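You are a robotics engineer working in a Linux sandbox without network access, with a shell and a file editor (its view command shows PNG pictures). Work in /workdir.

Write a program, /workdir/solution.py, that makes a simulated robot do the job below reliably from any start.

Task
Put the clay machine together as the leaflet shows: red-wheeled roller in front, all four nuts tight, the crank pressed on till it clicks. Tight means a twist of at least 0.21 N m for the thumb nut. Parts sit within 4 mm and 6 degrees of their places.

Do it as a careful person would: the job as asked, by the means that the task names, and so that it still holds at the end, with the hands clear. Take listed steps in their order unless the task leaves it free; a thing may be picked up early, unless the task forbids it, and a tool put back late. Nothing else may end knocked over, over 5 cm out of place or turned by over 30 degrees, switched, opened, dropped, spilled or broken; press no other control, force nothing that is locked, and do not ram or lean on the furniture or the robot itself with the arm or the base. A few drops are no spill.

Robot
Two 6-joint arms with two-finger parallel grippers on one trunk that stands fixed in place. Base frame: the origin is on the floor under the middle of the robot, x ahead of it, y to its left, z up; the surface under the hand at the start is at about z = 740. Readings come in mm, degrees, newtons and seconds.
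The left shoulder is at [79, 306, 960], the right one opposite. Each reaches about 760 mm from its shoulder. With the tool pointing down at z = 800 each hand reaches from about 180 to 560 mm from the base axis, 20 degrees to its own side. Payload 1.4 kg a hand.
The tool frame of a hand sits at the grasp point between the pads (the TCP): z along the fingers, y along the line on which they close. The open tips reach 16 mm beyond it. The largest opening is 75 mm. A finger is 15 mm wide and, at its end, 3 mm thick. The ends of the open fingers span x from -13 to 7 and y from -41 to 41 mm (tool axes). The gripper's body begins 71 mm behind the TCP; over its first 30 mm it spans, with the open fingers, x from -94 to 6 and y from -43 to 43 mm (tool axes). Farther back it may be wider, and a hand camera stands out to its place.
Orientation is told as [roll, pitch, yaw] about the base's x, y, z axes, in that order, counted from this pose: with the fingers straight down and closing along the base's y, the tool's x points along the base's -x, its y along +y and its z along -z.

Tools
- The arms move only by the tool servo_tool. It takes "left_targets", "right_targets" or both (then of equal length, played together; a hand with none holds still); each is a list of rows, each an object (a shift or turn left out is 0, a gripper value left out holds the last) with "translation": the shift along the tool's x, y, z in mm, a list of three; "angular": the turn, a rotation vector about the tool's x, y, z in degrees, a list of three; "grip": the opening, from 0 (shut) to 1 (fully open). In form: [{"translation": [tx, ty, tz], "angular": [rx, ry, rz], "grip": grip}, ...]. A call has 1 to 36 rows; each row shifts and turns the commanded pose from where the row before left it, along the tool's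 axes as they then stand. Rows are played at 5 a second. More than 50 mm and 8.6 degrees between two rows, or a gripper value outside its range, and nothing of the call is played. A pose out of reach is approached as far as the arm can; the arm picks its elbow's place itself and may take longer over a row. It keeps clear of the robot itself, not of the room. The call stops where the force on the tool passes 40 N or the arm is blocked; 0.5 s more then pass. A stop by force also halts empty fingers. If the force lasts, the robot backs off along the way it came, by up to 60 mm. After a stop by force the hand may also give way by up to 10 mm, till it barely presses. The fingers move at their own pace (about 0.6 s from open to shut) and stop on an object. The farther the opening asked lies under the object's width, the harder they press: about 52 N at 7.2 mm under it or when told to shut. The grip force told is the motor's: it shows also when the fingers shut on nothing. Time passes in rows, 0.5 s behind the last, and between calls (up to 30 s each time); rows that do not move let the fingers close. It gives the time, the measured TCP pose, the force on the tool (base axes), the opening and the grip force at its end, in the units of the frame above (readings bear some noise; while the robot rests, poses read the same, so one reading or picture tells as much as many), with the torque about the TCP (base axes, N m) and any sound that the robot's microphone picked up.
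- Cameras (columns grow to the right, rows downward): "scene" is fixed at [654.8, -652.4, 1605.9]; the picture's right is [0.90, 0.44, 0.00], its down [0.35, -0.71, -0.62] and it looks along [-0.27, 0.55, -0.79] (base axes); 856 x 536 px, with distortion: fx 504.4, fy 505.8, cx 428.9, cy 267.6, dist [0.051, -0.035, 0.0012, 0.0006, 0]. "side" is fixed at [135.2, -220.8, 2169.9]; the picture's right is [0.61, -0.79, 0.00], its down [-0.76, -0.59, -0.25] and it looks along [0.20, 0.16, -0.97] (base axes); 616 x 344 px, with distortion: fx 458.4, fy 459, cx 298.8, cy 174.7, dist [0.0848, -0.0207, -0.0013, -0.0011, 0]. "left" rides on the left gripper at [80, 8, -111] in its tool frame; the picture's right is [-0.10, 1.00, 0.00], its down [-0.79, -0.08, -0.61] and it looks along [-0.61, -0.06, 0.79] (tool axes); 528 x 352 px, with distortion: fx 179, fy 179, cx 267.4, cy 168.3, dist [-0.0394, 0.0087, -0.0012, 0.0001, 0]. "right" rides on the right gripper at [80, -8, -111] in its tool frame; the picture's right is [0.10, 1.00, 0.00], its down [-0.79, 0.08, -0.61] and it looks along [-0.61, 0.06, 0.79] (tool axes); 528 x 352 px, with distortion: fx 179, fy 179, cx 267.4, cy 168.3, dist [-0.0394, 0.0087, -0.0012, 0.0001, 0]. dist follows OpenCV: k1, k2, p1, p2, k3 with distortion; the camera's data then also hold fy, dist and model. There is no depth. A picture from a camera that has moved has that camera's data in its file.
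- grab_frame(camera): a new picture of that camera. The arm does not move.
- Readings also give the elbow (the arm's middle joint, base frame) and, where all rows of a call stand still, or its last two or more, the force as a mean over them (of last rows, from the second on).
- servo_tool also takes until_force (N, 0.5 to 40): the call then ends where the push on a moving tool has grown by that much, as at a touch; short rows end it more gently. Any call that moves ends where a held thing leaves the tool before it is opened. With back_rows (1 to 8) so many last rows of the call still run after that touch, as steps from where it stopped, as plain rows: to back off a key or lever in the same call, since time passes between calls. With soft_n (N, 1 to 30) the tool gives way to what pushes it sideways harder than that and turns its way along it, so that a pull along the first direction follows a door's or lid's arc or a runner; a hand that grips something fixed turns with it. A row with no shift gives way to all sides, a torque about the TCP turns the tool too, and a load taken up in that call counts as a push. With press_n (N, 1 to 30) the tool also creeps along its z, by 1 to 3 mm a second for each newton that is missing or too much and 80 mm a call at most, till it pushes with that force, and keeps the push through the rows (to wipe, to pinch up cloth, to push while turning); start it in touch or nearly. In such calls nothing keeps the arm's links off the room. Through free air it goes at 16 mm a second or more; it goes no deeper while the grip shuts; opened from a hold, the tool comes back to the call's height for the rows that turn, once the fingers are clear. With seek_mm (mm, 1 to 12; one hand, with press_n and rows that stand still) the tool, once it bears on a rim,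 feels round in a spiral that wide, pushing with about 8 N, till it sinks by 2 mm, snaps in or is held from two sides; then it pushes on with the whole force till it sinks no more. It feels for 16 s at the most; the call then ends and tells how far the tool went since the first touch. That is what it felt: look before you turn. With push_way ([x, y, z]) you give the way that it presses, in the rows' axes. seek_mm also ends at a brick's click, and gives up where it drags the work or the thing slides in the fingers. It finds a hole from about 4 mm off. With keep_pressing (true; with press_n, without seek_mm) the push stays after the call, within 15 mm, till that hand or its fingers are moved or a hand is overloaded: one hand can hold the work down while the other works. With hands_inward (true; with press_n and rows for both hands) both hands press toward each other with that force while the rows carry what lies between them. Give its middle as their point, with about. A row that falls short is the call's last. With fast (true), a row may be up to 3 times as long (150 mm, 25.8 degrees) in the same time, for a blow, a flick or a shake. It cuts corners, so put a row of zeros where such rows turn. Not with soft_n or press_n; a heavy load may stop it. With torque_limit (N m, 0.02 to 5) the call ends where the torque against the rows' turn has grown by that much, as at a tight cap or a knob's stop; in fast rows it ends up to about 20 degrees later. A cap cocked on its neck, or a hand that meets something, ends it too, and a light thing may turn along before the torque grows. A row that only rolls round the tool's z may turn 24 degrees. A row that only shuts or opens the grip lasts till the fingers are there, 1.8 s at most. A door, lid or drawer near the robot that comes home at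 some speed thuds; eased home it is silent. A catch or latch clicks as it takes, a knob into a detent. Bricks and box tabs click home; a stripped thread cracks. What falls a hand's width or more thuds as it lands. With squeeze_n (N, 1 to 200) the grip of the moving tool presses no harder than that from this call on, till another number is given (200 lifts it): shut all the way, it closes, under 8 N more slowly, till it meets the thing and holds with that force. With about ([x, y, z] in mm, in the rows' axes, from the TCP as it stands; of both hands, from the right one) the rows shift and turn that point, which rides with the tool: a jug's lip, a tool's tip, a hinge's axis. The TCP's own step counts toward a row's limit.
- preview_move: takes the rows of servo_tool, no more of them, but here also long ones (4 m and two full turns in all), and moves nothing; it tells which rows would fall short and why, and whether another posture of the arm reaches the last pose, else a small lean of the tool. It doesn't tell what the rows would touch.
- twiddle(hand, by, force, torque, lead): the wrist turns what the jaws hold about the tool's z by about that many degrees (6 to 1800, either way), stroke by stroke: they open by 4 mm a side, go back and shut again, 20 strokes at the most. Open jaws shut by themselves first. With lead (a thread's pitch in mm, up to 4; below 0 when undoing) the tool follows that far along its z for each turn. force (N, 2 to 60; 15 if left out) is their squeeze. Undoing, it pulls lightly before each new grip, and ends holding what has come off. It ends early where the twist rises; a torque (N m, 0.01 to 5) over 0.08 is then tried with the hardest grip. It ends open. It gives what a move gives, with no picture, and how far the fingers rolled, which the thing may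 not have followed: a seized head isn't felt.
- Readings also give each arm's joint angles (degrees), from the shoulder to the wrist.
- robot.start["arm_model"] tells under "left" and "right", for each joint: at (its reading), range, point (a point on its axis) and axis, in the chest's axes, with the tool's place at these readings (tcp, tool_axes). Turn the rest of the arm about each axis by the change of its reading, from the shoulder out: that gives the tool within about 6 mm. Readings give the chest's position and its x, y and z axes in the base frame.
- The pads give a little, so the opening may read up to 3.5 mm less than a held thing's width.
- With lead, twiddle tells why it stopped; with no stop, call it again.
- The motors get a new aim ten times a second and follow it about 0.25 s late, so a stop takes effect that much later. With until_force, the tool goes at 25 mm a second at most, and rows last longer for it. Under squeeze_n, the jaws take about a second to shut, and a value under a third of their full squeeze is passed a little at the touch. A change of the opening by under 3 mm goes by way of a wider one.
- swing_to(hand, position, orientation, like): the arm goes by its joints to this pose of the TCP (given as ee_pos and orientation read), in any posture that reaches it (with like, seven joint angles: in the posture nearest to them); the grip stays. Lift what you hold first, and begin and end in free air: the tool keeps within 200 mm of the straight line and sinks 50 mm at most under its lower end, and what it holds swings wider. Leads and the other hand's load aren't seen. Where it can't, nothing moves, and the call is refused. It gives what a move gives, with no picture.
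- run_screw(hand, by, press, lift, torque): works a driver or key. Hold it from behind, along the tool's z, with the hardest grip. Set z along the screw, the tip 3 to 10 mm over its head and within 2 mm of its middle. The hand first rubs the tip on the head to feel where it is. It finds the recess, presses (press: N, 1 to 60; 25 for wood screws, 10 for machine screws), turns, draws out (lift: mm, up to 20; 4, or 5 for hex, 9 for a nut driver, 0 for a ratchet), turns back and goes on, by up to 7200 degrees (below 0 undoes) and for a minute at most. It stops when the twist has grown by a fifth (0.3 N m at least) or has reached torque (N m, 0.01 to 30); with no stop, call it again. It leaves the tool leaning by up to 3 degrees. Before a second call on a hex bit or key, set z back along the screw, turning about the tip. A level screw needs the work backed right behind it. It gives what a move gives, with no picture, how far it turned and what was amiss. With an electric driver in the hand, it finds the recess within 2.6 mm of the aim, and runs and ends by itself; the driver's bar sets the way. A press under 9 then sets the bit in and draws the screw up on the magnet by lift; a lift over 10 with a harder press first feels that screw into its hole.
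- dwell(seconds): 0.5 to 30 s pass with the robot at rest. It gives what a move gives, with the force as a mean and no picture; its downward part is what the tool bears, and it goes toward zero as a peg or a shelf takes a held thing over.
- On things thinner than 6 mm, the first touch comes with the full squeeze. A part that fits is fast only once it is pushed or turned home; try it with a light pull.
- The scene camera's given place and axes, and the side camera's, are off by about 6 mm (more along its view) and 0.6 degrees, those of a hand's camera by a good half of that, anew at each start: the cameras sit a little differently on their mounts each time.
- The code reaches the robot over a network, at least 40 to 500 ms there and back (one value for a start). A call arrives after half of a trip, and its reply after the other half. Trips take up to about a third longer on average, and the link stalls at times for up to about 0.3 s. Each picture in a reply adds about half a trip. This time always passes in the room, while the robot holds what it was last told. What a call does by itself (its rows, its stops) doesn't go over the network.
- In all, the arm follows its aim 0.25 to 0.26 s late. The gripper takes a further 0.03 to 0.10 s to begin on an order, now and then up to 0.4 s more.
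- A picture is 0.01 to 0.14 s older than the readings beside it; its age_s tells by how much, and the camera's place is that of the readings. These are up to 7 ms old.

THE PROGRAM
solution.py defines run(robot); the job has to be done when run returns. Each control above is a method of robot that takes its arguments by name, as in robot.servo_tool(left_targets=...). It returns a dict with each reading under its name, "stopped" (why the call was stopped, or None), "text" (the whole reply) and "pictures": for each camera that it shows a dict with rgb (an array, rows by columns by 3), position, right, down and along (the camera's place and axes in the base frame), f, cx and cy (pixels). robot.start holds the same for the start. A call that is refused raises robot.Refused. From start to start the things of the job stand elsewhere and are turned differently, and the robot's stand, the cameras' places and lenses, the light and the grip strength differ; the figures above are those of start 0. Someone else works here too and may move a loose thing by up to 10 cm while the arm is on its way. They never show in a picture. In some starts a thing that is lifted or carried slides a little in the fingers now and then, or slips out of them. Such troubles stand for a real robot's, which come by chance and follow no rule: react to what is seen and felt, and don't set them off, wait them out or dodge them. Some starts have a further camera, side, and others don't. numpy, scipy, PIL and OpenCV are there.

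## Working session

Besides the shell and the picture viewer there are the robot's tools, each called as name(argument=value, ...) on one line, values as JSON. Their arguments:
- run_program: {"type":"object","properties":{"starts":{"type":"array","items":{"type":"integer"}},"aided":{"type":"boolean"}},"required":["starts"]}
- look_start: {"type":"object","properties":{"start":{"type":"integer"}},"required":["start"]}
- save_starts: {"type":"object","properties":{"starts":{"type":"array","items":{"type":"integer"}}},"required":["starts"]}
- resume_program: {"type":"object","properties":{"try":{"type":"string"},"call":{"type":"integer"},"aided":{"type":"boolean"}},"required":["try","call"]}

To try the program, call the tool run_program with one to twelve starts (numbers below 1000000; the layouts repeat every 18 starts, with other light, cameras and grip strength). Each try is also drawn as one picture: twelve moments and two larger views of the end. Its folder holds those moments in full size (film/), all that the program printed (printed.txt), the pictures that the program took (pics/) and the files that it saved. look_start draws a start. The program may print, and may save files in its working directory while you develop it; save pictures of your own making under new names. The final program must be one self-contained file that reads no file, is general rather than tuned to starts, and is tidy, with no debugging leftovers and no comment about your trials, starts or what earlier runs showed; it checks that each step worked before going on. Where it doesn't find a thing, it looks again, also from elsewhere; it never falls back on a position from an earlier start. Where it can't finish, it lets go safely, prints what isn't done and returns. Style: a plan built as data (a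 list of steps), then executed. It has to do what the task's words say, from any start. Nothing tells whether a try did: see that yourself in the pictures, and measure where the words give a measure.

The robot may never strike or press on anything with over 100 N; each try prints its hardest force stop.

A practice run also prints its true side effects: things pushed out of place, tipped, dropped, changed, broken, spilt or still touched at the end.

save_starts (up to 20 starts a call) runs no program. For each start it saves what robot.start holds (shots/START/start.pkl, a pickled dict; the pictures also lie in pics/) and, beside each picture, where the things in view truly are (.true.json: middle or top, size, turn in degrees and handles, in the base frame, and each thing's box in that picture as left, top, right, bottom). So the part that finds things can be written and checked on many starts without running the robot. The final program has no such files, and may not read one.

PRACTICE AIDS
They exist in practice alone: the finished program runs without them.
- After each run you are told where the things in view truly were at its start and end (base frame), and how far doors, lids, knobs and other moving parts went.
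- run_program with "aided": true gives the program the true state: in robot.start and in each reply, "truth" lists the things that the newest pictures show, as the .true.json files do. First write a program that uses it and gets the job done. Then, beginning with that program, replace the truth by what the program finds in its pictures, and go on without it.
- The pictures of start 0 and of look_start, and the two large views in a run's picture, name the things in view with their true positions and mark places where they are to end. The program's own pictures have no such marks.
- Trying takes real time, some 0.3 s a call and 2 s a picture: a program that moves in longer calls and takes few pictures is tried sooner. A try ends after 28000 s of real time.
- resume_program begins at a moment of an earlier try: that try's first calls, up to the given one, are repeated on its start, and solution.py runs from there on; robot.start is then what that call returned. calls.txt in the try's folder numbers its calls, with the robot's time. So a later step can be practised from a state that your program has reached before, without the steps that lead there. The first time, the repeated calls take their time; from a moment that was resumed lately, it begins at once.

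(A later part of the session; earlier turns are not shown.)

run_program(starts=[108,112,113,116,117,119,120,121,122,125,109,114], aided=true)

```text
start 108: the program ran to its end; ended at 2261 s after 743 calls; force stops 0; side effects: none; picture: runs/029_start108/film.png
truly, at the start (base frame, mm): crumb pan middle [394.0, -412.0, 750.0], turned -83.0 degrees; bearing block middle [362.0, 270.0, 754.0], turned -31.0 degrees; roller keeper middle [683.0, -199.0, 752.0], turned 172.0 degrees; tie bar middle [470.0, -375.0, 746.0], turned -92.0 degrees; bearing block middle [504.0, 146.0, 754.0], turned 70.0 degrees; roller keeper middle [670.0, 91.0, 752.0], turned 176.0 degrees; tie bar middle [513.0, -297.0, 746.0], turned 94.0 degrees; drive roller middle [380.0, -182.0, 760.0], turned 4.0 degrees; idle roller middle [440.0, -168.0, 760.0], turned 4.0 degrees; drive cover middle [555.0, 279.0, 791.0], turned 79.0 degrees; crank middle [609.0, -342.0, 750.0], turned -29.0 degrees; thumb nut middle [461.0, 215.0, 748.0], turned -126.0 degrees; thumb nut middle [330.0, 3.0, 748.0], turned -159.0 degrees; thumb nut middle [465.0, 85.0, 748.0], turned -23.0 degrees; thumb nut middle [610.0, 55.0, 748.0], turned -77.0 degrees; roller rest middle [411.0, -176.0, 747.0], turned -86.0 degrees
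truly, at the end (base frame, mm): crumb pan middle [561.0, -111.0, 758.0], turned 90.0 degrees; bearing block middle [559.0, -186.0, 814.0], turned -90.0 degrees; roller keeper middle [560.0, -35.0, 828.0], turned 90.0 degrees; tie bar middle [596.0, -111.0, 846.0], turned 90.0 degrees; bearing block middle [560.0, -35.0, 814.0], turned 90.0 degrees; roller keeper middle [559.0, -185.0, 828.0], turned -90.0 degrees; tie bar middle [522.0, -110.0, 846.0], turned 90.0 degrees; drive roller middle [546.0, -114.0, 812.0], turned 180.0 degrees; idle roller middle [573.0, -104.0, 812.0], turned 0.0 degrees; drive cover middle [561.0, -9.0, 799.0], turned -90.0 degrees; crank middle [546.0, -232.0, 787.0], turned 22.0 degrees; thumb nut middle [597.0, -185.0, 860.0], turned 138.0 degrees; thumb nut middle [523.0, -35.0, 860.0], turned 72.0 degrees; thumb nut middle [597.0, -35.0, 860.0], turned -99.0 degrees; thumb nut middle [523.0, -185.0, 860.0], turned -63.0 degrees; roller rest middle [411.0, -176.0, 747.0], turned -86.0 degrees
The clay machine is put together.

start 112: the program ran to its end; ended at 2293 s after 742 calls; force stops 1, the hardest at 40 N; side effects: none; picture: runs/029_start112/film.png
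truly, at the start (base frame, mm): crumb pan middle [334.0, -268.0, 750.0], turned -40.0 degrees; bearing block middle [352.0, 204.0, 754.0], turned 80.0 degrees; roller keeper middle [605.0, 150.0, 752.0], turned 13.0 degrees; tie bar middle [476.0, -239.0, 746.0], turned 113.0 degrees; bearing block middle [545.0, 253.0, 754.0], turned -18.0 degrees; roller keeper middle [544.0, 389.0, 752.0], turned 13.0 degrees; tie bar middle [573.0, -89.0, 746.0], turned -177.0 degrees; drive roller middle [294.0, -21.0, 760.0], turned -9.0 degrees; idle roller middle [355.0, -21.0, 760.0], turned -9.0 degrees; drive cover middle [456.0, 388.0, 791.0], turned 101.0 degrees; crank middle [678.0, -199.0, 750.0], turned -15.0 degrees; thumb nut middle [271.0, 268.0, 748.0], turned -89.0 degrees; thumb nut middle [362.0, 266.0, 748.0], turned -95.0 degrees; thumb nut middle [422.0, 278.0, 748.0], turned -53.0 degrees; thumb nut middle [617.0, 273.0, 748.0], turned -86.0 degrees; roller rest middle [325.0, -22.0, 747.0], turned -99.0 degrees
truly, at the end (base frame, mm): crumb pan middle [511.0, 39.0, 758.0], turned 90.0 degrees; bearing block middle [509.0, -35.0, 814.0], turned 90.0 degrees; roller keeper middle [510.0, -35.0, 828.0], turned 90.0 degrees; tie bar middle [547.0, 40.0, 846.0], turned 90.0 degrees; bearing block middle [509.0, 115.0, 814.0], turned 90.0 degrees; roller keeper middle [509.0, 115.0, 828.0], turned -90.0 degrees; tie bar middle [473.0, 40.0, 846.0], turned -90.0 degrees; drive roller middle [496.0, 36.0, 812.0], turned -180.0 degrees; idle roller middle [523.0, 47.0, 812.0], turned 0.0 degrees; drive cover middle [509.0, 144.0, 799.0], turned -90.0 degrees; crank middle [496.0, -82.0, 787.0], turned 178.0 degrees; thumb nut middle [473.0, -35.0, 860.0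], turned 109.0 degrees; thumb nut middle [547.0, -35.0, 860.0], turned 99.0 degrees; thumb nut middle [473.0, 115.0, 860.0], turned -107.0 degrees; thumb nut middle [547.0, 115.0, 860.0], turned -117.0 degrees; stepping stone middle [550.0, -535.0, 747.0], turned -90.0 degrees
start the front right nut: the thumb nut does not go in
The clay machine is put together.

start 113: the program ran to its end; ended at 306 s after 88 calls; force stops 0; side effects: none; picture: runs/029_start113/film.png
truly, at the start (base frame, mm): crumb pan middle [386.0, -314.0, 750.0], turned -149.0 degrees; bearing block middle [521.0, 402.0, 754.0], turned 66.0 degrees; roller keeper middle [432.0, 139.0, 752.0], turned 118.0 degrees; tie bar middle [488.0, -282.0, 746.0], turned -87.0 degrees; bearing block middle [454.0, 257.0, 754.0], turned 80.0 degrees; roller keeper middle [494.0, 328.0, 752.0], turned -95.0 degrees; tie bar middle [545.0, -243.0, 746.0], turned 77.0 degrees; drive roller middle [371.0, -39.0, 760.0], turned 13.0 degrees; idle roller middle [427.0, -15.0, 760.0], turned 13.0 degrees; drive cover middle [737.0, 368.0, 791.0], turned 52.0 degrees; crank middle [637.0, -300.0, 750.0], turned 28.0 degrees; thumb nut middle [320.0, 243.0, 748.0], turned -82.0 degrees; thumb nut middle [334.0, 154.0, 748.0], turned 129.0 degrees; thumb nut middle [570.0, 219.0, 748.0], turned 109.0 degrees; thumb nut middle [584.0, 167.0, 748.0], turned -164.0 degrees
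truly, at the end (base frame, mm): crumb pan middle [637.0, -11.0, 755.0], turned -94.0 degrees; bearing block middle [521.0, 402.0, 754.0], turned 66.0 degrees; roller keeper middle [432.0, 139.0, 752.0], turned 118.0 degrees; tie bar middle [488.0, -282.0, 746.0], turned -87.0 degrees; bearing block middle [454.0, 257.0, 754.0], turned 80.0 degrees; roller keeper middle [494.0, 328.0, 752.0], turned -95.0 degrees; tie bar middle [545.0, -243.0, 746.0], turned 77.0 degrees; drive roller middle [371.0, -39.0, 760.0], turned 13.0 degrees; idle roller middle [427.0, -15.0, 760.0], turned 13.0 degrees; drive cover middle [737.0, 368.0, 791.0], turned 52.0 degrees; crank middle [637.0, -300.0, 750.0], turned 28.0 degrees; thumb nut middle [320.0, 243.0, 748.0], turned -82.0 degrees; thumb nut middle [334.0, 154.0, 748.0], turned 129.0 degrees; thumb nut middle [570.0, 219.0, 748.0], turned 109.0 degrees; thumb nut middle [584.0, 167.0, 748.0], turned -164.0 degrees
set the crumb pan in: the fingers closed to 15 mm on the crumb pan
set the crumb pan in: the crumb pan cannot be taken as planned
set the crumb pan in: no hand can bring the crumb pan to its place
set the crumb pan in: no hand can bring the crumb pan to its place
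set the crumb pan in: no hand can bring the crumb pan to its place
set the crumb pan in: no hand can bring the crumb pan to its place
set the crumb pan in: no hand can bring the crumb pan to its place
set the crumb pan in: no hand can bring the crumb pan to its place
set the crumb pan in: no hand can bring the crumb pan to its place
set the crumb pan in: no hand can bring the crumb pan to its place
Stopped: too many setbacks. Not done: set the crumb pan in; set the left bearing block on; set the right bearing block on; lay the red-wheeled roller in front; lay the blue-wheeled roller behind it; set the drive cover on; set the left roller keeper on; set the right roller keeper on; set the rear tie bar on; set the front tie bar on; start the rear left nut; tighten the rear left nut; start the front left nut; tighten the front left nut; start the rear right nut; tighten the rear right nut; start the front right nut; tighten the front right nut; press the crank on; look the machine over

start 116: the program ran to its end; ended at 265 s after 75 calls; force stops 0; side effects: none; picture: runs/029_start116/film.png
truly, at the start (base frame, mm): crumb pan middle [342.0, -382.0, 750.0], turned -85.0 degrees; bearing block middle [385.0, 182.0, 754.0], turned 76.0 degrees; roller keeper middle [480.0, -83.0, 754.0], turned -156.0 degrees; tie bar middle [443.0, -447.0, 746.0], turned 59.0 degrees; bearing block middle [433.0, 30.0, 754.0], turned -39.0 degrees; roller keeper middle [618.0, 201.0, 752.0], turned -1.0 degrees; tie bar middle [528.0, -415.0, 746.0], turned -94.0 degrees; drive roller middle [326.0, -152.0, 760.0], turned 1.0 degrees; idle roller middle [386.0, -141.0, 760.0], turned 1.0 degrees; drive cover middle [416.0, 117.0, 791.0], turned 78.0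 degrees; crank middle [615.0, -282.0, 750.0], turned 32.0 degrees; thumb nut middle [448.0, 235.0, 748.0], turned -66.0 degrees; thumb nut middle [345.0, 8.0, 748.0], turned -63.0 degrees; thumb nut middle [543.0, 129.0, 748.0], turned -95.0 degrees; thumb nut middle [608.0, 97.0, 748.0], turned -73.0 degrees; roller rest middle [357.0, -148.0, 747.0], turned -89.0 degrees
truly, at the end (base frame, mm): crumb pan middle [568.0, -109.0, 761.0], turned 90.0 degrees; bearing block middle [385.0, 182.0, 754.0], turned 76.0 degrees; roller keeper middle [480.0, -83.0, 754.0], turned -156.0 degrees; tie bar middle [443.0, -447.0, 746.0], turned 59.0 degrees; bearing block middle [433.0, 30.0, 754.0], turned -39.0 degrees; roller keeper middle [618.0, 201.0, 752.0], turned -1.0 degrees; tie bar middle [528.0, -415.0, 746.0], turned -94.0 degrees; drive roller middle [326.0, -152.0, 760.0], turned 1.0 degrees; idle roller middle [386.0, -141.0, 760.0], turned 1.0 degrees; drive cover middle [416.0, 117.0, 791.0], turned 78.0 degrees; crank middle [615.0, -282.0, 750.0], turned 32.0 degrees; thumb nut middle [448.0, 235.0, 748.0], turned -66.0 degrees; thumb nut middle [345.0, 8.0, 748.0], turned -63.0 degrees; thumb nut middle [543.0, 129.0, 748.0], turned -95.0 degrees; thumb nut middle [608.0, 97.0, 748.0], turned -73.0 degrees; roller rest middle [357.0, -148.0, 747.0], turned -89.0 degrees
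set the left bearing block on: no hand can bring the bearing block to its place
set the left bearing block on: no hand can bring the bearing block to its place
set the left bearing block on: no hand can bring the bearing block to its place
set the left bearing block on: no hand can bring the bearing block to its place
set the left bearing block on: no hand can bring the bearing block to its place
set the left bearing block on: no hand can bring the bearing block to its place
set the left bearing block on: no hand can bring the bearing block to its place
set the left bearing block on: no hand can bring the bearing block to its place
set the left bearing block on: no hand can bring the bearing block to its place
set the left bearing block on: no hand can bring the bearing block to its place
Stopped: too many setbacks. Not done: set the left bearing block on; set the right bearing block on; lay the red-wheeled roller in front; lay the blue-wheeled roller behind it; set the drive cover on; set the left roller keeper on; set the right roller keeper on; set the rear tie bar on; set the front tie bar on; start the rear left nut; tighten the rear left nut; start the front left nut; tighten the front left nut; start the rear right nut; tighten the rear right nut; start the front right nut; tighten the front right nut; press the crank on; look the machine over

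start 117: the program ran to its end; ended at 888 s after 278 calls; force stops 0; side effects: none; picture: runs/029_start117/film.png
truly, at the start (base frame, mm): crumb pan middle [364.0, -396.0, 750.0], turned 93.0 degrees; bearing block middle [445.0, 43.0, 754.0], turned -96.0 degrees; roller keeper middle [675.0, -115.0, 752.0], turned 140.0 degrees; tie bar middle [560.0, -300.0, 746.0], turned 176.0 degrees; bearing block middle [539.0, 269.0, 754.0], turned 99.0 degrees; roller keeper middle [610.0, -2.0, 752.0], turned -97.0 degrees; tie bar middle [495.0, -474.0, 746.0], turned 98.0 degrees; drive roller middle [349.0, -175.0, 760.0], turned -10.0 degrees; idle roller middle [410.0, -175.0, 760.0], turned -10.0 degrees; drive cover middle [652.0, 137.0, 791.0], turned 12.0 degrees; crank middle [634.0, -466.0, 750.0], turned 26.0 degrees; thumb nut middle [402.0, 169.0, 748.0], turned -62.0 degrees; thumb nut middle [476.0, -64.0, 748.0], turned -100.0 degrees; thumb nut middle [474.0, 204.0, 748.0], turned -55.0 degrees; thumb nut middle [590.0, 68.0, 748.0], turned -116.0 degrees; roller rest middle [380.0, -176.0, 747.0], turned -100.0 degrees
truly, at the end (base frame, mm): crumb pan middle [564.0, -159.0, 761.0], turned -92.0 degrees; bearing block middle [561.0, -85.0, 814.0], turned -90.0 degrees; roller keeper middle [675.0, -115.0, 752.0], turned 140.0 degrees; tie bar middle [560.0, -300.0, 746.0], turned 176.0 degrees; bearing block middle [561.0, -236.0, 814.0], turned 90.0 degrees; roller keeper middle [560.0, -85.0, 828.0], turned -90.0 degrees; tie bar middle [495.0, -474.0, 746.0], turned 98.0 degrees; drive roller middle [547.0, -165.0, 812.0], turned -180.0 degrees; idle roller middle [574.0, -155.0, 812.0], turned -180.0 degrees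; drive cover middle [560.0, -56.0, 799.0], turned -90.0 degrees; crank middle [634.0, -466.0, 750.0], turned 26.0 degrees; thumb nut middle [402.0, 169.0, 748.0], turned -62.0 degrees; thumb nut middle [476.0, -64.0, 748.0], turned -100.0 degrees; thumb nut middle [474.0, 204.0, 748.0], turned -55.0 degrees; thumb nut middle [590.0, 68.0, 748.0], turned -116.0 degrees; roller rest middle [380.0, -176.0, 747.0], turned -100.0 degrees
set the right roller keeper on: the roller keeper is not where it was
set the right roller keeper on: the roller keeper is not where it was
set the right roller keeper on: the roller keeper is not where it was
set the right roller keeper on: the roller keeper is not where it was
set the right roller keeper on: the roller keeper is not where it was
set the right roller keeper on: the roller keeper is not where it was
set the right roller keeper on: the roller keeper is not where it was
set the right roller keeper on: the roller keeper is not where it was
set the right roller keeper on: the roller keeper is not where it was
set the right roller keeper on: the roller keeper is not where it was
Stopped: too many setbacks. Not done: set the right roller keeper on; set the rear tie bar on; set the front tie bar on; start the rear left nut; tighten the rear left nut; start the front left nut; tighten the front left nut; start the rear right nut; tighten the rear right nut; start the front right nut; tighten the front right nut; press the crank on; look the machine over

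start 119: the program ran to its end; ended at 2017 s after 637 calls; force stops 0; side effects: none; picture: runs/029_start119/film.png
truly, at the start (base frame, mm): crumb pan middle [315.0, -83.0, 750.0], turned -116.0 degrees; bearing block middle [433.0, 353.0, 754.0], turned -95.0 degrees; roller keeper middle [623.0, 226.0, 752.0], turned -20.0 degrees; tie bar middle [483.0, -285.0, 746.0], turned -61.0 degrees; bearing block middle [550.0, 437.0, 754.0], turned 73.0 degrees; roller keeper middle [312.0, 495.0, 752.0], turned 168.0 degrees; tie bar middle [585.0, 8.0, 746.0], turned 84.0 degrees; drive roller middle [306.0, 117.0, 760.0], turned 9.0 degrees; idle roller middle [363.0, 137.0, 760.0], turned 9.0 degrees; drive cover middle [417.0, 492.0, 791.0], turned 13.0 degrees; crank middle [464.0, -20.0, 750.0], turned -6.0 degrees; thumb nut middle [318.0, 391.0, 748.0], turned 38.0 degrees; thumb nut middle [322.0, 307.0, 748.0], turned -77.0 degrees; thumb nut middle [638.0, 414.0, 748.0], turned -110.0 degrees; thumb nut middle [526.0, 373.0, 748.0], turned -76.0 degrees; roller rest middle [335.0, 126.0, 747.0], turned -81.0 degrees
truly, at the end (base frame, mm): crumb pan middle [509.0, 141.0, 758.0], turned -90.0 degrees; bearing block middle [510.0, 215.0, 814.0], turned -90.0 degrees; roller keeper middle [510.0, 65.0, 828.0], turned -91.0 degrees; tie bar middle [547.0, 140.0, 846.0], turned -90.0 degrees; bearing block middle [509.0, 64.0, 814.0], turned 90.0 degrees; roller keeper middle [510.0, 215.0, 828.0], turned 89.0 degrees; tie bar middle [474.0, 140.0, 846.0], turned 90.0 degrees; drive roller middle [496.0, 137.0, 812.0], turned 180.0 degrees; idle roller middle [523.0, 147.0, 812.0], turned 0.0 degrees; drive cover middle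 [510.0, 241.0, 799.0], turned -89.0 degrees; crank middle [496.0, 19.0, 787.0], turned 179.0 degrees; thumb nut middle [473.0, 215.0, 860.0], turned 75.0 degrees; thumb nut middle [473.0, 65.0, 860.0], turned -8.0 degrees; thumb nut middle [547.0, 65.0, 860.0], turned -124.0 degrees; thumb nut middle [547.0, 215.0, 860.0], turned -109.0 degrees; stepping stone middle [550.0, -435.0, 747.0], turned -90.0 degrees
set the right bearing block on: the bearing block is not where it was
The clay machine is put together.

start 120: the program ran to its end; ended at 2444 s after 737 calls; force stops 0; side effects: none; picture: runs/029_start120/film.png
truly, at the start (base frame, mm): crumb pan middle [365.0, -237.0, 750.0], turned -76.0 degrees; bearing block middle [433.0, 203.0, 754.0], turned 98.0 degrees; roller keeper middle [454.0, 393.0, 752.0], turned 105.0 degrees; tie bar middle [472.0, -243.0, 746.0], turned -86.0 degrees; bearing block middle [614.0, 270.0, 754.0], turned 33.0 degrees; roller keeper middle [590.0, 392.0, 752.0], turned -80.0 degrees; tie bar middle [527.0, -315.0, 746.0], turned -78.0 degrees; drive roller middle [376.0, -13.0, 760.0], turned 3.0 degrees; idle roller middle [435.0, 1.0, 760.0], turned 3.0 degrees; drive cover middle [451.0, 286.0, 791.0], turned 98.0 degrees; crank middle [628.0, -208.0, 750.0], turned 20.0 degrees; thumb nut middle [325.0, 323.0, 748.0], turned -95.0 degrees; thumb nut middle [462.0, 136.0, 748.0], turned -71.0 degrees; thumb nut middle [708.0, 198.0, 748.0], turned -34.0 degrees; thumb nut middle [556.0, 157.0, 748.0], turned -65.0 degrees; roller rest middle [406.0, -7.0, 747.0], turned -87.0 degrees
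truly, at the end (base frame, mm): crumb pan middle [560.0, -10.0, 758.0], turned 90.0 degrees; bearing block middle [559.0, 65.0, 814.0], turned 90.0 degrees; roller keeper middle [560.0, -86.0, 828.0], turned 90.0 degrees; tie bar middle [523.0, -10.0, 846.0], turned -90.0 degrees; bearing block middle [560.0, -86.0, 814.0], turned 90.0 degrees; roller keeper middle [559.0, 65.0, 828.0], turned -90.0 degrees; tie bar middle [596.0, -11.0, 846.0], turned 90.0 degrees; drive roller middle [546.0, -14.0, 812.0], turned 180.0 degrees; idle roller middle [573.0, -5.0, 812.0], turned 0.0 degrees; drive cover middle [559.0, 91.0, 799.0], turned -90.0 degrees; crank middle [545.0, -132.0, 787.0], turned 179.0 degrees; thumb nut middle [523.0, -85.0, 860.0], turned 99.0 degrees; thumb nut middle [523.0, 65.0, 860.0], turned -99.0 degrees; thumb nut middle [597.0, -85.0, 860.0], turned -96.0 degrees; thumb nut middle [597.0, 65.0, 860.0], turned -4.0 degrees
set the right bearing block on: the bearing block is not where it was
tighten the rear left nut: the nut does not come tight
The clay machine is put together.

start 121: the program ran to its end; ended at 2218 s after 688 calls; force stops 0; side effects: none; picture: runs/029_start121/film.png
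truly, at the start (base frame, mm): crumb pan middle [362.0, -458.0, 750.0], turned -33.0 degrees; bearing block middle [646.0, 185.0, 754.0], turned -28.0 degrees; roller keeper middle [616.0, -45.0, 752.0], turned 4.0 degrees; tie bar middle [540.0, -405.0, 746.0], turned 176.0 degrees; bearing block middle [388.0, 208.0, 754.0], turned -13.0 degrees; roller keeper middle [546.0, 143.0, 752.0], turned -58.0 degrees; tie bar middle [457.0, -213.0, 746.0], turned -19.0 degrees; drive roller middle [310.0, -69.0, 760.0], turned 13.0 degrees; idle roller middle [366.0, -45.0, 760.0], turned 13.0 degrees; drive cover middle [638.0, 290.0, 791.0], turned 22.0 degrees; crank middle [557.0, -328.0, 750.0], turned -33.0 degrees; thumb nut middle [288.0, 229.0, 748.0], turned 100.0 degrees; thumb nut middle [389.0, 92.0, 748.0], turned -89.0 degrees; thumb nut middle [492.0, 320.0, 748.0], turned -121.0 degrees; thumb nut middle [638.0, 102.0, 748.0], turned -70.0 degrees; roller rest middle [339.0, -58.0, 747.0], turned -77.0 degrees
truly, at the end (base frame, mm): crumb pan middle [511.0, -62.0, 758.0], turned 90.0 degrees; bearing block middle [511.0, -135.0, 814.0], turned -90.0 degrees; roller keeper middle [510.0, -135.0, 828.0], turned -90.0 degrees; tie bar middle [472.0, -60.0, 846.0], turned -90.0 degrees; bearing block middle [511.0, 15.0, 814.0], turned -90.0 degrees; roller keeper middle [510.0, 15.0, 828.0], turned -90.0 degrees; tie bar middle [547.0, -61.0, 846.0], turned 89.0 degrees; drive roller middle [497.0, -63.0, 812.0], turned -180.0 degrees; idle roller middle [524.0, -54.0, 812.0], turned 0.0 degrees; drive cover middle [511.0, 43.0, 799.0], turned -90.0 degrees; crank middle [497.0, -181.0, 787.0], turned 174.0 degrees; thumb nut middle [547.0, -135.0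, 860.0], turned -33.0 degrees; thumb nut middle [547.0, 15.0, 860.0], turned -143.0 degrees; thumb nut middle [473.0, 15.0, 860.0], turned -142.0 degrees; thumb nut middle [473.0, -135.0, 860.0], turned -161.0 degrees
The clay machine is put together.

start 122: the program ran to its end; ended at 2410 s after 733 calls; force stops 0; side effects: none; picture: runs/029_start122/film.png
truly, at the start (base frame, mm): crumb pan middle [325.0, -433.0, 750.0], turned -129.0 degrees; bearing block middle [382.0, 133.0, 754.0], turned -141.0 degrees; roller keeper middle [599.0, -67.0, 752.0], turned -174.0 degrees; tie bar middle [373.0, -259.0, 746.0], turned -17.0 degrees; bearing block middle [700.0, 224.0, 754.0], turned 154.0 degrees; roller keeper middle [557.0, 298.0, 752.0], turned -52.0 degrees; tie bar middle [505.0, -435.0, 746.0], turned -21.0 degrees; drive roller middle [304.0, -47.0, 760.0], turned -6.0 degrees; idle roller middle [364.0, -43.0, 760.0], turned -6.0 degrees; drive cover middle [397.0, 267.0, 791.0], turned 146.0 degrees; crank middle [541.0, -326.0, 750.0], turned 19.0 degrees; thumb nut middle [411.0, 365.0, 748.0], turned -89.0 degrees; thumb nut middle [286.0, 168.0, 748.0], turned 164.0 degrees; thumb nut middle [543.0, 197.0, 748.0], turned -97.0 degrees; thumb nut middle [598.0, 44.0, 748.0], turned -68.0 degrees; roller rest middle [335.0, -46.0, 747.0], turned -96.0 degrees
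truly, at the end (base frame, mm): crumb pan middle [512.0, -58.0, 761.0], turned -88.0 degrees; bearing block middle [509.0, 16.0, 814.0], turned -90.0 degrees; roller keeper middle [510.0, -135.0, 828.0], turned 90.0 degrees; tie bar middle [472.0, -60.0, 846.0], turned 90.0 degrees; bearing block middle [510.0, -135.0, 814.0], turned 90.0 degrees; roller keeper middle [509.0, 14.0, 828.0], turned -90.0 degrees; tie bar middle [546.0, -59.0, 846.0], turned 90.0 degrees; drive roller middle [496.0, -64.0, 812.0], turned -180.0 degrees; idle roller middle [523.0, -54.0, 812.0], turned 0.0 degrees; drive cover middle [510.0, 42.0, 799.0], turned -90.0 degrees; crank middle [497.0, -182.0, 787.0], turned 178.0 degrees; thumb nut middle [473.0, 15.0, 860.0], turned -115.0 degrees; thumb nut middle [547.0, -135.0, 860.0], turned -3.0 degrees; thumb nut middle [547.0, 15.0, 860.0], turned -155.0 degrees; thumb nut middle [473.0, -135.0, 860.0], turned -100.0 degrees; stepping stone middle [550.0, -635.0, 747.0], turned -90.0 degrees
tighten the rear right nut: the nut does not come tight
tighten the rear right nut: the nut does not come tight
The clay machine is put together.

start 125: the program ran to its end; ended at 874 s after 257 calls; force stops 0; side effects: none; picture: runs/029_start125/film.png
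truly, at the start (base frame, mm): crumb pan middle [372.0, -422.0, 750.0], turned 63.0 degrees; bearing block middle [442.0, 149.0, 754.0], turned -88.0 degrees; roller keeper middle [415.0, 231.0, 752.0], turned -51.0 degrees; tie bar middle [490.0, -276.0, 746.0], turned -89.0 degrees; bearing block middle [544.0, 158.0, 754.0], turned -155.0 degrees; roller keeper middle [659.0, 342.0, 752.0], turned -103.0 degrees; tie bar middle [532.0, -241.0, 746.0], turned -94.0 degrees; drive roller middle [344.0, -85.0, 760.0], turned -9.0 degrees; idle roller middle [405.0, -84.0, 760.0], turned -9.0 degrees; drive cover middle [387.0, 342.0, 791.0], turned -136.0 degrees; crank middle [642.0, -275.0, 750.0], turned 13.0 degrees; thumb nut middle [328.0, 260.0, 748.0], turned -103.0 degrees; thumb nut middle [332.0, 83.0, 748.0], turned -102.0 degrees; thumb nut middle [684.0, 274.0, 748.0], turned 9.0 degrees; thumb nut middle [650.0, 143.0, 748.0], turned 61.0 degrees; roller rest middle [375.0, -86.0, 747.0], turned -99.0 degrees
truly, at the end (base frame, mm): crumb pan middle [559.0, -60.0, 758.0], turned 90.0 degrees; bearing block middle [559.0, -136.0, 814.0], turned -90.0 degrees; roller keeper middle [559.0, 15.0, 828.0], turned -90.0 degrees; tie bar middle [597.0, -60.0, 846.0], turned -90.0 degrees; bearing block middle [559.0, 15.0, 814.0], turned -90.0 degrees; roller keeper middle [560.0, -136.0, 828.0], turned 90.0 degrees; tie bar middle [637.0, -89.0, 794.0], turned -154.0 degrees; drive roller middle [545.0, -65.0, 812.0], turned 0.0 degrees; idle roller middle [572.0, -54.0, 812.0], turned 0.0 degrees; drive cover middle [559.0, 42.0, 799.0], turned -90.0 degrees; crank middle [642.0, -275.0, 750.0], turned 13.0 degrees; thumb nut middle [328.0, 260.0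, 748.0], turned -103.0 degrees; thumb nut middle [332.0, 83.0, 748.0], turned -102.0 degrees; thumb nut middle [684.0, 274.0, 748.0], turned 9.0 degrees; thumb nut middle [650.0, 143.0, 748.0], turned 61.0 degrees
set the rear tie bar on: the tie bar is not where it was
set the rear tie bar on: the tie bar is not in the machine
set the front tie bar on: no hand can bring the tie bar to its place
set the front tie bar on: no hand can bring the tie bar to its place
set the front tie bar on: no hand can bring the tie bar to its place
set the front tie bar on: no hand can bring the tie bar to its place
set the front tie bar on: no hand can bring the tie bar to its place
set the front tie bar on: no hand can bring the tie bar to its place
set the front tie bar on: no hand can bring the tie bar to its place
set the front tie bar on: no hand can bring the tie bar to its place
set the front tie bar on: no hand can bring the tie bar to its place
set the front tie bar on: no hand can bring the tie bar to its place
Stopped: too many setbacks. Not done: set the front tie bar on; start the rear left nut; tighten the rear left nut; start the front left nut; tighten the front left nut; start the rear right nut; tighten the rear right nut; start the front right nut; tighten the front right nut; press the crank on; look the machine over

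start 109: the program ran to its end; ended at 2582 s after 760 calls; force stops 0; side effects: none; picture: runs/029_start109/film.png
truly, at the start (base frame, mm): crumb pan middle [364.0, -328.0, 750.0], turned 112.0 degrees; bearing block middle [689.0, 193.0, 754.0], turned -169.0 degrees; roller keeper middle [490.0, 79.0, 752.0], turned 174.0 degrees; tie bar middle [496.0, -351.0, 746.0], turned 66.0 degrees; bearing block middle [534.0, 264.0, 754.0], turned 111.0 degrees; roller keeper middle [655.0, 60.0, 752.0], turned -89.0 degrees; tie bar middle [641.0, -265.0, 746.0], turned 24.0 degrees; drive roller middle [368.0, -111.0, 760.0], turned -14.0 degrees; idle roller middle [429.0, -115.0, 760.0], turned -14.0 degrees; drive cover middle [429.0, 224.0, 791.0], turned -138.0 degrees; crank middle [664.0, -400.0, 750.0], turned 12.0 degrees; thumb nut middle [345.0, 132.0, 748.0], turned -99.0 degrees; thumb nut middle [442.0, 61.0, 748.0], turned -84.0 degrees; thumb nut middle [566.0, 190.0, 748.0], turned -116.0 degrees; thumb nut middle [555.0, 107.0, 748.0], turned -100.0 degrees; roller rest middle [399.0, -115.0, 747.0], turned -104.0 degrees
truly, at the end (base frame, mm): crumb pan middle [560.0, -110.0, 758.0], turned -90.0 degrees; bearing block middle [559.0, -35.0, 814.0], turned -90.0 degrees; roller keeper middle [559.0, -35.0, 828.0], turned 90.0 degrees; tie bar middle [524.0, -111.0, 846.0], turned 90.0 degrees; bearing block middle [559.0, -186.0, 814.0], turned 90.0 degrees; roller keeper middle [559.0, -185.0, 828.0], turned -90.0 degrees; tie bar middle [596.0, -111.0, 846.0], turned 90.0 degrees; drive roller middle [546.0, -113.0, 812.0], turned 180.0 degrees; idle roller middle [573.0, -105.0, 812.0], turned 0.0 degrees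; drive cover middle [560.0, -9.0, 799.0], turned -90.0 degrees; crank middle [547.0, -231.0, 787.0], turned 0.0 degrees; thumb nut middle [597.0, -185.0, 860.0], turned 112.0 degrees; thumb nut middle [597.0, -35.0, 860.0], turned -129.0 degrees; thumb nut middle [523.0, -185.0, 860.0], turned -158.0 degrees; thumb nut middle [523.0, -35.0, 860.0], turned -165.0 degrees
The clay machine is put together.

start 114: the program ran to its end; ended at 1066 s after 354 calls; force stops 0; side effects: none; picture: runs/029_start114/film.png
truly, at the start (base frame, mm): crumb pan middle [335.0, -418.0, 750.0], turned -78.0 degrees; bearing block middle [599.0, 87.0, 754.0], turned -82.0 degrees; roller keeper middle [614.0, -8.0, 752.0], turned 7.0 degrees; tie bar middle [421.0, -308.0, 746.0], turned 99.0 degrees; bearing block middle [436.0, 272.0, 754.0], turned 6.0 degrees; roller keeper middle [656.0, -215.0, 752.0], turned -171.0 degrees; tie bar middle [510.0, -372.0, 746.0], turned -88.0 degrees; drive roller middle [289.0, -128.0, 760.0], turned -5.0 degrees; idle roller middle [349.0, -122.0, 760.0], turned -5.0 degrees; drive cover middle [499.0, 89.0, 791.0], turned -114.0 degrees; crank middle [673.0, -354.0, 750.0], turned -13.0 degrees; thumb nut middle [321.0, 129.0, 748.0], turned -111.0 degrees; thumb nut middle [270.0, 42.0, 748.0], turned -95.0 degrees; thumb nut middle [491.0, 214.0, 748.0], turned -110.0 degrees; thumb nut middle [535.0, 155.0, 748.0], turned -62.0 degrees; roller rest middle [320.0, -126.0, 747.0], turned -95.0 degrees
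truly, at the end (base frame, mm): crumb pan middle [511.0, -112.0, 758.0], turned 90.0 degrees; bearing block middle [510.0, -185.0, 814.0], turned 90.0 degrees; roller keeper middle [614.0, -8.0, 752.0], turned 7.0 degrees; tie bar middle [421.0, -308.0, 746.0], turned 99.0 degrees; bearing block middle [509.0, -35.0, 814.0], turned 90.0 degrees; roller keeper middle [656.0, -215.0, 752.0], turned -171.0 degrees; tie bar middle [510.0, -372.0, 746.0], turned -88.0 degrees; drive roller middle [496.0, -115.0, 812.0], turned 0.0 degrees; idle roller middle [523.0, -104.0, 812.0], turned 0.0 degrees; drive cover middle [480.0, 41.0, 766.0], turned -82.0 degrees; crank middle [673.0, -354.0, 750.0], turned -13.0 degrees; thumb nut middle [321.0, 129.0, 748.0], turned -111.0 degrees; thumb nut middle [270.0, 42.0, 748.0], turned -95.0 degrees; thumb nut middle [491.0, 214.0, 748.0], turned -110.0 degrees; thumb nut middle [535.0, 155.0, 748.0], turned -62.0 degrees; roller rest middle [320.0, -126.0, 747.0], turned -95.0 degrees
set the drive cover on: the left arm was stopped (stopped in row 9 (left hand): the held thing left the tool; the commanded 
set the drive cover on: no drive cover is to be seen
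set the drive cover on: no drive cover is to be seen
set the drive cover on: no drive cover is to be seen
set the drive cover on: no drive cover is to be seen
set the drive cover on: no drive cover is to be seen
set the drive cover on: no drive cover is to be seen
set the drive cover on: no drive cover is to be seen
set the drive cover on: no drive cover is to be seen
set the drive cover on: no drive cover is to be seen
Stopped: too many setbacks. Not done: set the drive cover on; set the left roller keeper on; set the right roller keeper on; set the rear tie bar on; set the front tie bar on; start the rear left nut; tighten the rear left nut; start the front left nut; tighten the front left nut; start the rear right nut; tighten the rear right nut; start the front right nut; tighten the front right nut; press the crank on; look the machine over
```

```bash
cd /workdir
head -12 runs/029_start113/said.txt | cut -c1-200; python dev/tr.py 029_start113 24 90 pan | cut -c1-300
```

```text
[0] checkpoint 0 call 0
[25] checkpoint 1 call 25
[25] set the crumb pan in right cost 2.5 az -90 pitch 30.0 [0. 0. 8.] None
[80] SETBACK set the crumb pan in the fingers closed to 15 mm on the crumb pan
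[80] set the crumb pan in left cost 4.1 az -90 pitch 45.0 [0. 0. 8.] None
[85] SETBACK set the crumb pan in the crumb pan cannot be taken as planned
[85] SETBACK set the crumb pan in no hand can bring the crumb pan to its place
[85] SETBACK set the crumb pan in no hand can bring the crumb pan to its place
[85] SETBACK set the crumb pan in no hand can bring the crumb pan to its place
[85] SETBACK set the crumb pan in no hand can bring the crumb pan to its place
[85] SETBACK set the crumb pan in no hand can bring the crumb pan to its place
[85] SETBACK set the crumb pan in no hand can bring the crumb pan to its place
24  r 11 [ 435 -199  952] w75.1   [('crumb pan', [386, -314, 750], -149, 0)]
25  pic right frame 0.59 509 mv [-0.5  0.9 -0.2 -0.1 -0.2 -0.1] stock [('tie bar', [488.0, -264.0], 3, np.float64(1.23)), ('tie bar', [546.0, -229.0], 167, np.float64(1.14)), ('thumb nu', [570.0, 241.0], 0, np.float64(1.12)), ('thumb nu', [585.0, 188.0], 0, np.float64(1.06)), ('thumb nu', [332.0, 17
26 take cru r 20 [ 379 -312  837] w75.1   
27 take cru pic right frame 0.65 223 mv [-0.4  0.9 -2.6  0.1 -0.3 -0.2] part 0.51 352 [ 388. -297.  739.] y121 t1 paint 0.81  
28 take cru r 9 [ 385 -316  787] w75.1   
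29 take cru pic right frame 0.69 121 mv [ 0.2  0.1 -0.  -0.   0.   0. ] part 0.48 376 [ 386. -299.  742.] y122 t0 paint 0.76  
30 take cru r 9 [ 384 -314  760] w75.1  {'miss': [0.0, 0.1, -0.8]} 
31 take cru r 2 [ 384 -314  760] w54.9   [('crumb pan', [385, -313, 750], -149, 0)]
32 take cru r 13 [ 384 -314  807] w54.9   [('crumb pan', [385, -313, 796], -149, 0)]
33 set crum r 33 [562 -15 840] w54.3   [('crumb pan', [562, -14, 828], -90, 13)]
34 set crum pic right frame 0.53 367 mv [-0.4 -0.5 -0.1  0.1  0.1 -0.1] load 0.73 88 [ 0.1 -0.2  2.6 -2.  -1.4 -0.4] slid True  
35 set crum r 9 [561 -12 808] w54.3   [('crumb pan', [562, -12, 796], -90, 12)]
36 set crum r 16 [564 -12 776] w54.3  {'touch': ([-1.0, -0.0], [5.1, 0.3, -0.7], 12.2)} [('crumb pan', [564, -11, 764], -90, 12)]
37 set crum r 7 [562 -11 776] w54.3  {'touch': ([-1.0, -0.0], [4.2, 1.0, -0.6], 13.1)} [('crumb pan', [563, -11, 764], -90, 13)]
38 set crum r 2 [563 -12 776] w54.3   
39 set crum r 2 [566 -11 777] w61.5   [('crumb pan', [564, -11, 761], -90, 5)]
40 set crum r 16 [562 -15 844] w61.5   
41 set crum pic right frame 0.60 584 mv [-0.3 -0.5 -0.6  0.1 -0.   0. ] part 0.86 103 [564.   7. 752.] y-180 t6 paint -1.00 {'seen': [-4.2, 0.6, 4.2, 0.0, 0.1, -0.0]} 
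42 set crum r 20 [567 -12 812] w65.5   
43 set crum r 10 [568 -14 783] w65.5  {'miss': [1.8, 0.9, 1.9]} 
44 set crum r 11 [565 -15 777] w65.5  {'miss': [-1.5, -0.6, -4.4]} 
45 set crum r 13 [567 -13 784] w65.5  {'miss': [1.2, 1.0, 2.0]} 
46 set crum r 12 [566 -14 780] w65.5   
47 set crum r 2 [566 -14 780] w54.1   [('crumb pan', [566, -11, 761], -90, 6)]
48 set crum r 9 [558 -14 818] w54.1   [('crumb pan', [558, -12, 799], -90, 4)]
49 set crum r 20 [559 -15 836] w54.1   [('crumb pan', [560, -11, 818], -90, 11)]
50 set crum pic right frame 0.55 388 mv [-0.3 -0.1  0.1  0.   0.  -0.1] load 0.60 95 [-0.1  0.  -1.2 -0.2  0.3 -0.7] slid False  
51 set crum r 8 [560 -14 812] w54.1   [('crumb pan', [561, -11, 794], -89, 12)]
52 set crum r 16 [562 -12 782] w54.1  {'touch': ([-1.0, -0.0], [5.8, 1.2, 1.0], 12.2)} [('crumb pan', [564, -9, 764], -89, 12)]
53 set crum r 8 [561 -11 783] w54.1  {'touch': ([-1.0, -0.0], [5.4, 2.1, 2.3], 13.8)} [('crumb pan', [564, -9, 765], -89, 14)]
54 set crum r 2 [562 -12 783] w54.1   
55 set crum r 2 [562 -12 783] w60.9   [('crumb pan', [565, -9, 761], -89, 5)]
56 set crum r 16 [561 -14 846] w60.9   
57 set crum pic right frame 0.62 564 mv [ 0.  -0.2 -0.1  0.   0.  -0. ] part 0.74 103 [565.   5. 752.] y-179 t5 paint -1.00 {'seen': [-4.7, 1.7, 4.0, 0.0, 0.1, 0.0]} 
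58 set crum r 19 [570 -14 814] w64.8   
59 set crum r 10 [568 -14 789] w64.8  {'miss': [2.1, 1.4, 8.2]} [('crumb pan', [565, -9, 761], -89, 6)]
60 set crum r 10 [566 -16 775] w64.8  {'miss': [-0.9, -0.8, -6.0]} [('crumb pan', [565, -9, 761], -89, 5)]
61 set crum r 13 [562 -17 774] w64.9  {'miss': [-4.7, -1.5, -6.9]} 
62 set crum r 14 [565 -16 777] w64.8   
63 set crum r 2 [565 -16 777] w54.2   [('crumb pan', [564, -9, 761], -89, 5)]
64 set crum r 10 [559 -15 819] w54.2   [('crumb pan', [558, -8, 802], -89, 5)]
65 set crum r 20 [558 -15 832] w54.2   [('crumb pan', [559, -7, 816], -91, 12)]
66 set crum pic right frame 0.56 379 mv [-0.   0.   0.1 -0.   0.   0. ] load 0.70 92 [-0.2 -4.3 -1.7 -0.9  0.5 -0.6] slid True  
67 set crum r 7 [568 -11 828] w54.2   [('crumb pan', [569, -2, 814], -90, 15)]
68 set crum r 22 [573 -11 808] w54.2  {'touch': ([-1.0, -0.0], [17.5, 9.4, 30.4], 15.6)} [('crumb pan', [576, -1, 796], -85, 26)]
69 set crum r 18 [575 -10 803] w54.3  {'touch': ([-1.0, -0.0], [19.7, 10.3, 25.7], 16.8)} [('crumb pan', [578, 0, 791], -82, 31)]
70 set crum r 2 [576 -10 804] w54.3   
71 set crum r 2 [576 -10 804] w61.4   [('crumb pan', [581, -5, 786], -84, 22)]
72 set crum r 16 [576 -12 864] w61.4   
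73 set crum pic right frame 0.49 523 mv [ 0.3 -0.1 -0.  -0.  -0.   0. ] part 0.47 103 [559.   7. 742.] y-180 t1 paint -1.00 {'seen': [1.0, -0.3, -6.2, -0.0, 0.0, -0.0]} 
74 set crum r 19 [560 -14 795] w65.0   
75 set crum r 9 [567 -12 786] w64.9  {'miss': [6.9, 1.7, 15.0]} [('crumb pan', [590, -1, 787], -84, 24)]
76 set crum r 12 [571  -8 784] w65.0  {'miss': [10.3, 4.4, 12.4]} [('crumb pan', [596, 0, 788], -87, 29)]
77 set crum r 13 [571 -10 782] w65.0  {'miss': [10.5, 3.1, 11.4]} [('crumb pan', [599, 0, 788], -88, 29)]
78 set crum r 14 [570 -12 782] w65.0   [('crumb pan', [601, 0, 787], -90, 29)]
79 set crum r 2 [588 -16 789] w15.2   [('crumb pan', [609, 1, 787], -85, 38)]
80 set crum r 2 [570 -15 781] w65.8   [('crumb pan', [615, -1, 783], -90, 28)]
81 take cru r 33 [ 230 -467 1008] w65.2   [('crumb pan', [637, -11, 755], -94, 11)]
82 take cru r 3 [ 228 -467 1008] w65.2   
83 take cru l 33 [559 -12 861] w74.9   
84 take cru l 2 [560 -11 860] w74.9   
85 take cru pic left frame 0.60 557 mv [-1.1  1.1 -0.5 -0.   0.   0.1] part 0.58 123 [560.  29. 745.] y-178 t0 paint 0.00  
86 take cru l 33 [ 229  469 1011] w74.9   
87 take cru pic scene  
88 take cru pic side  
```

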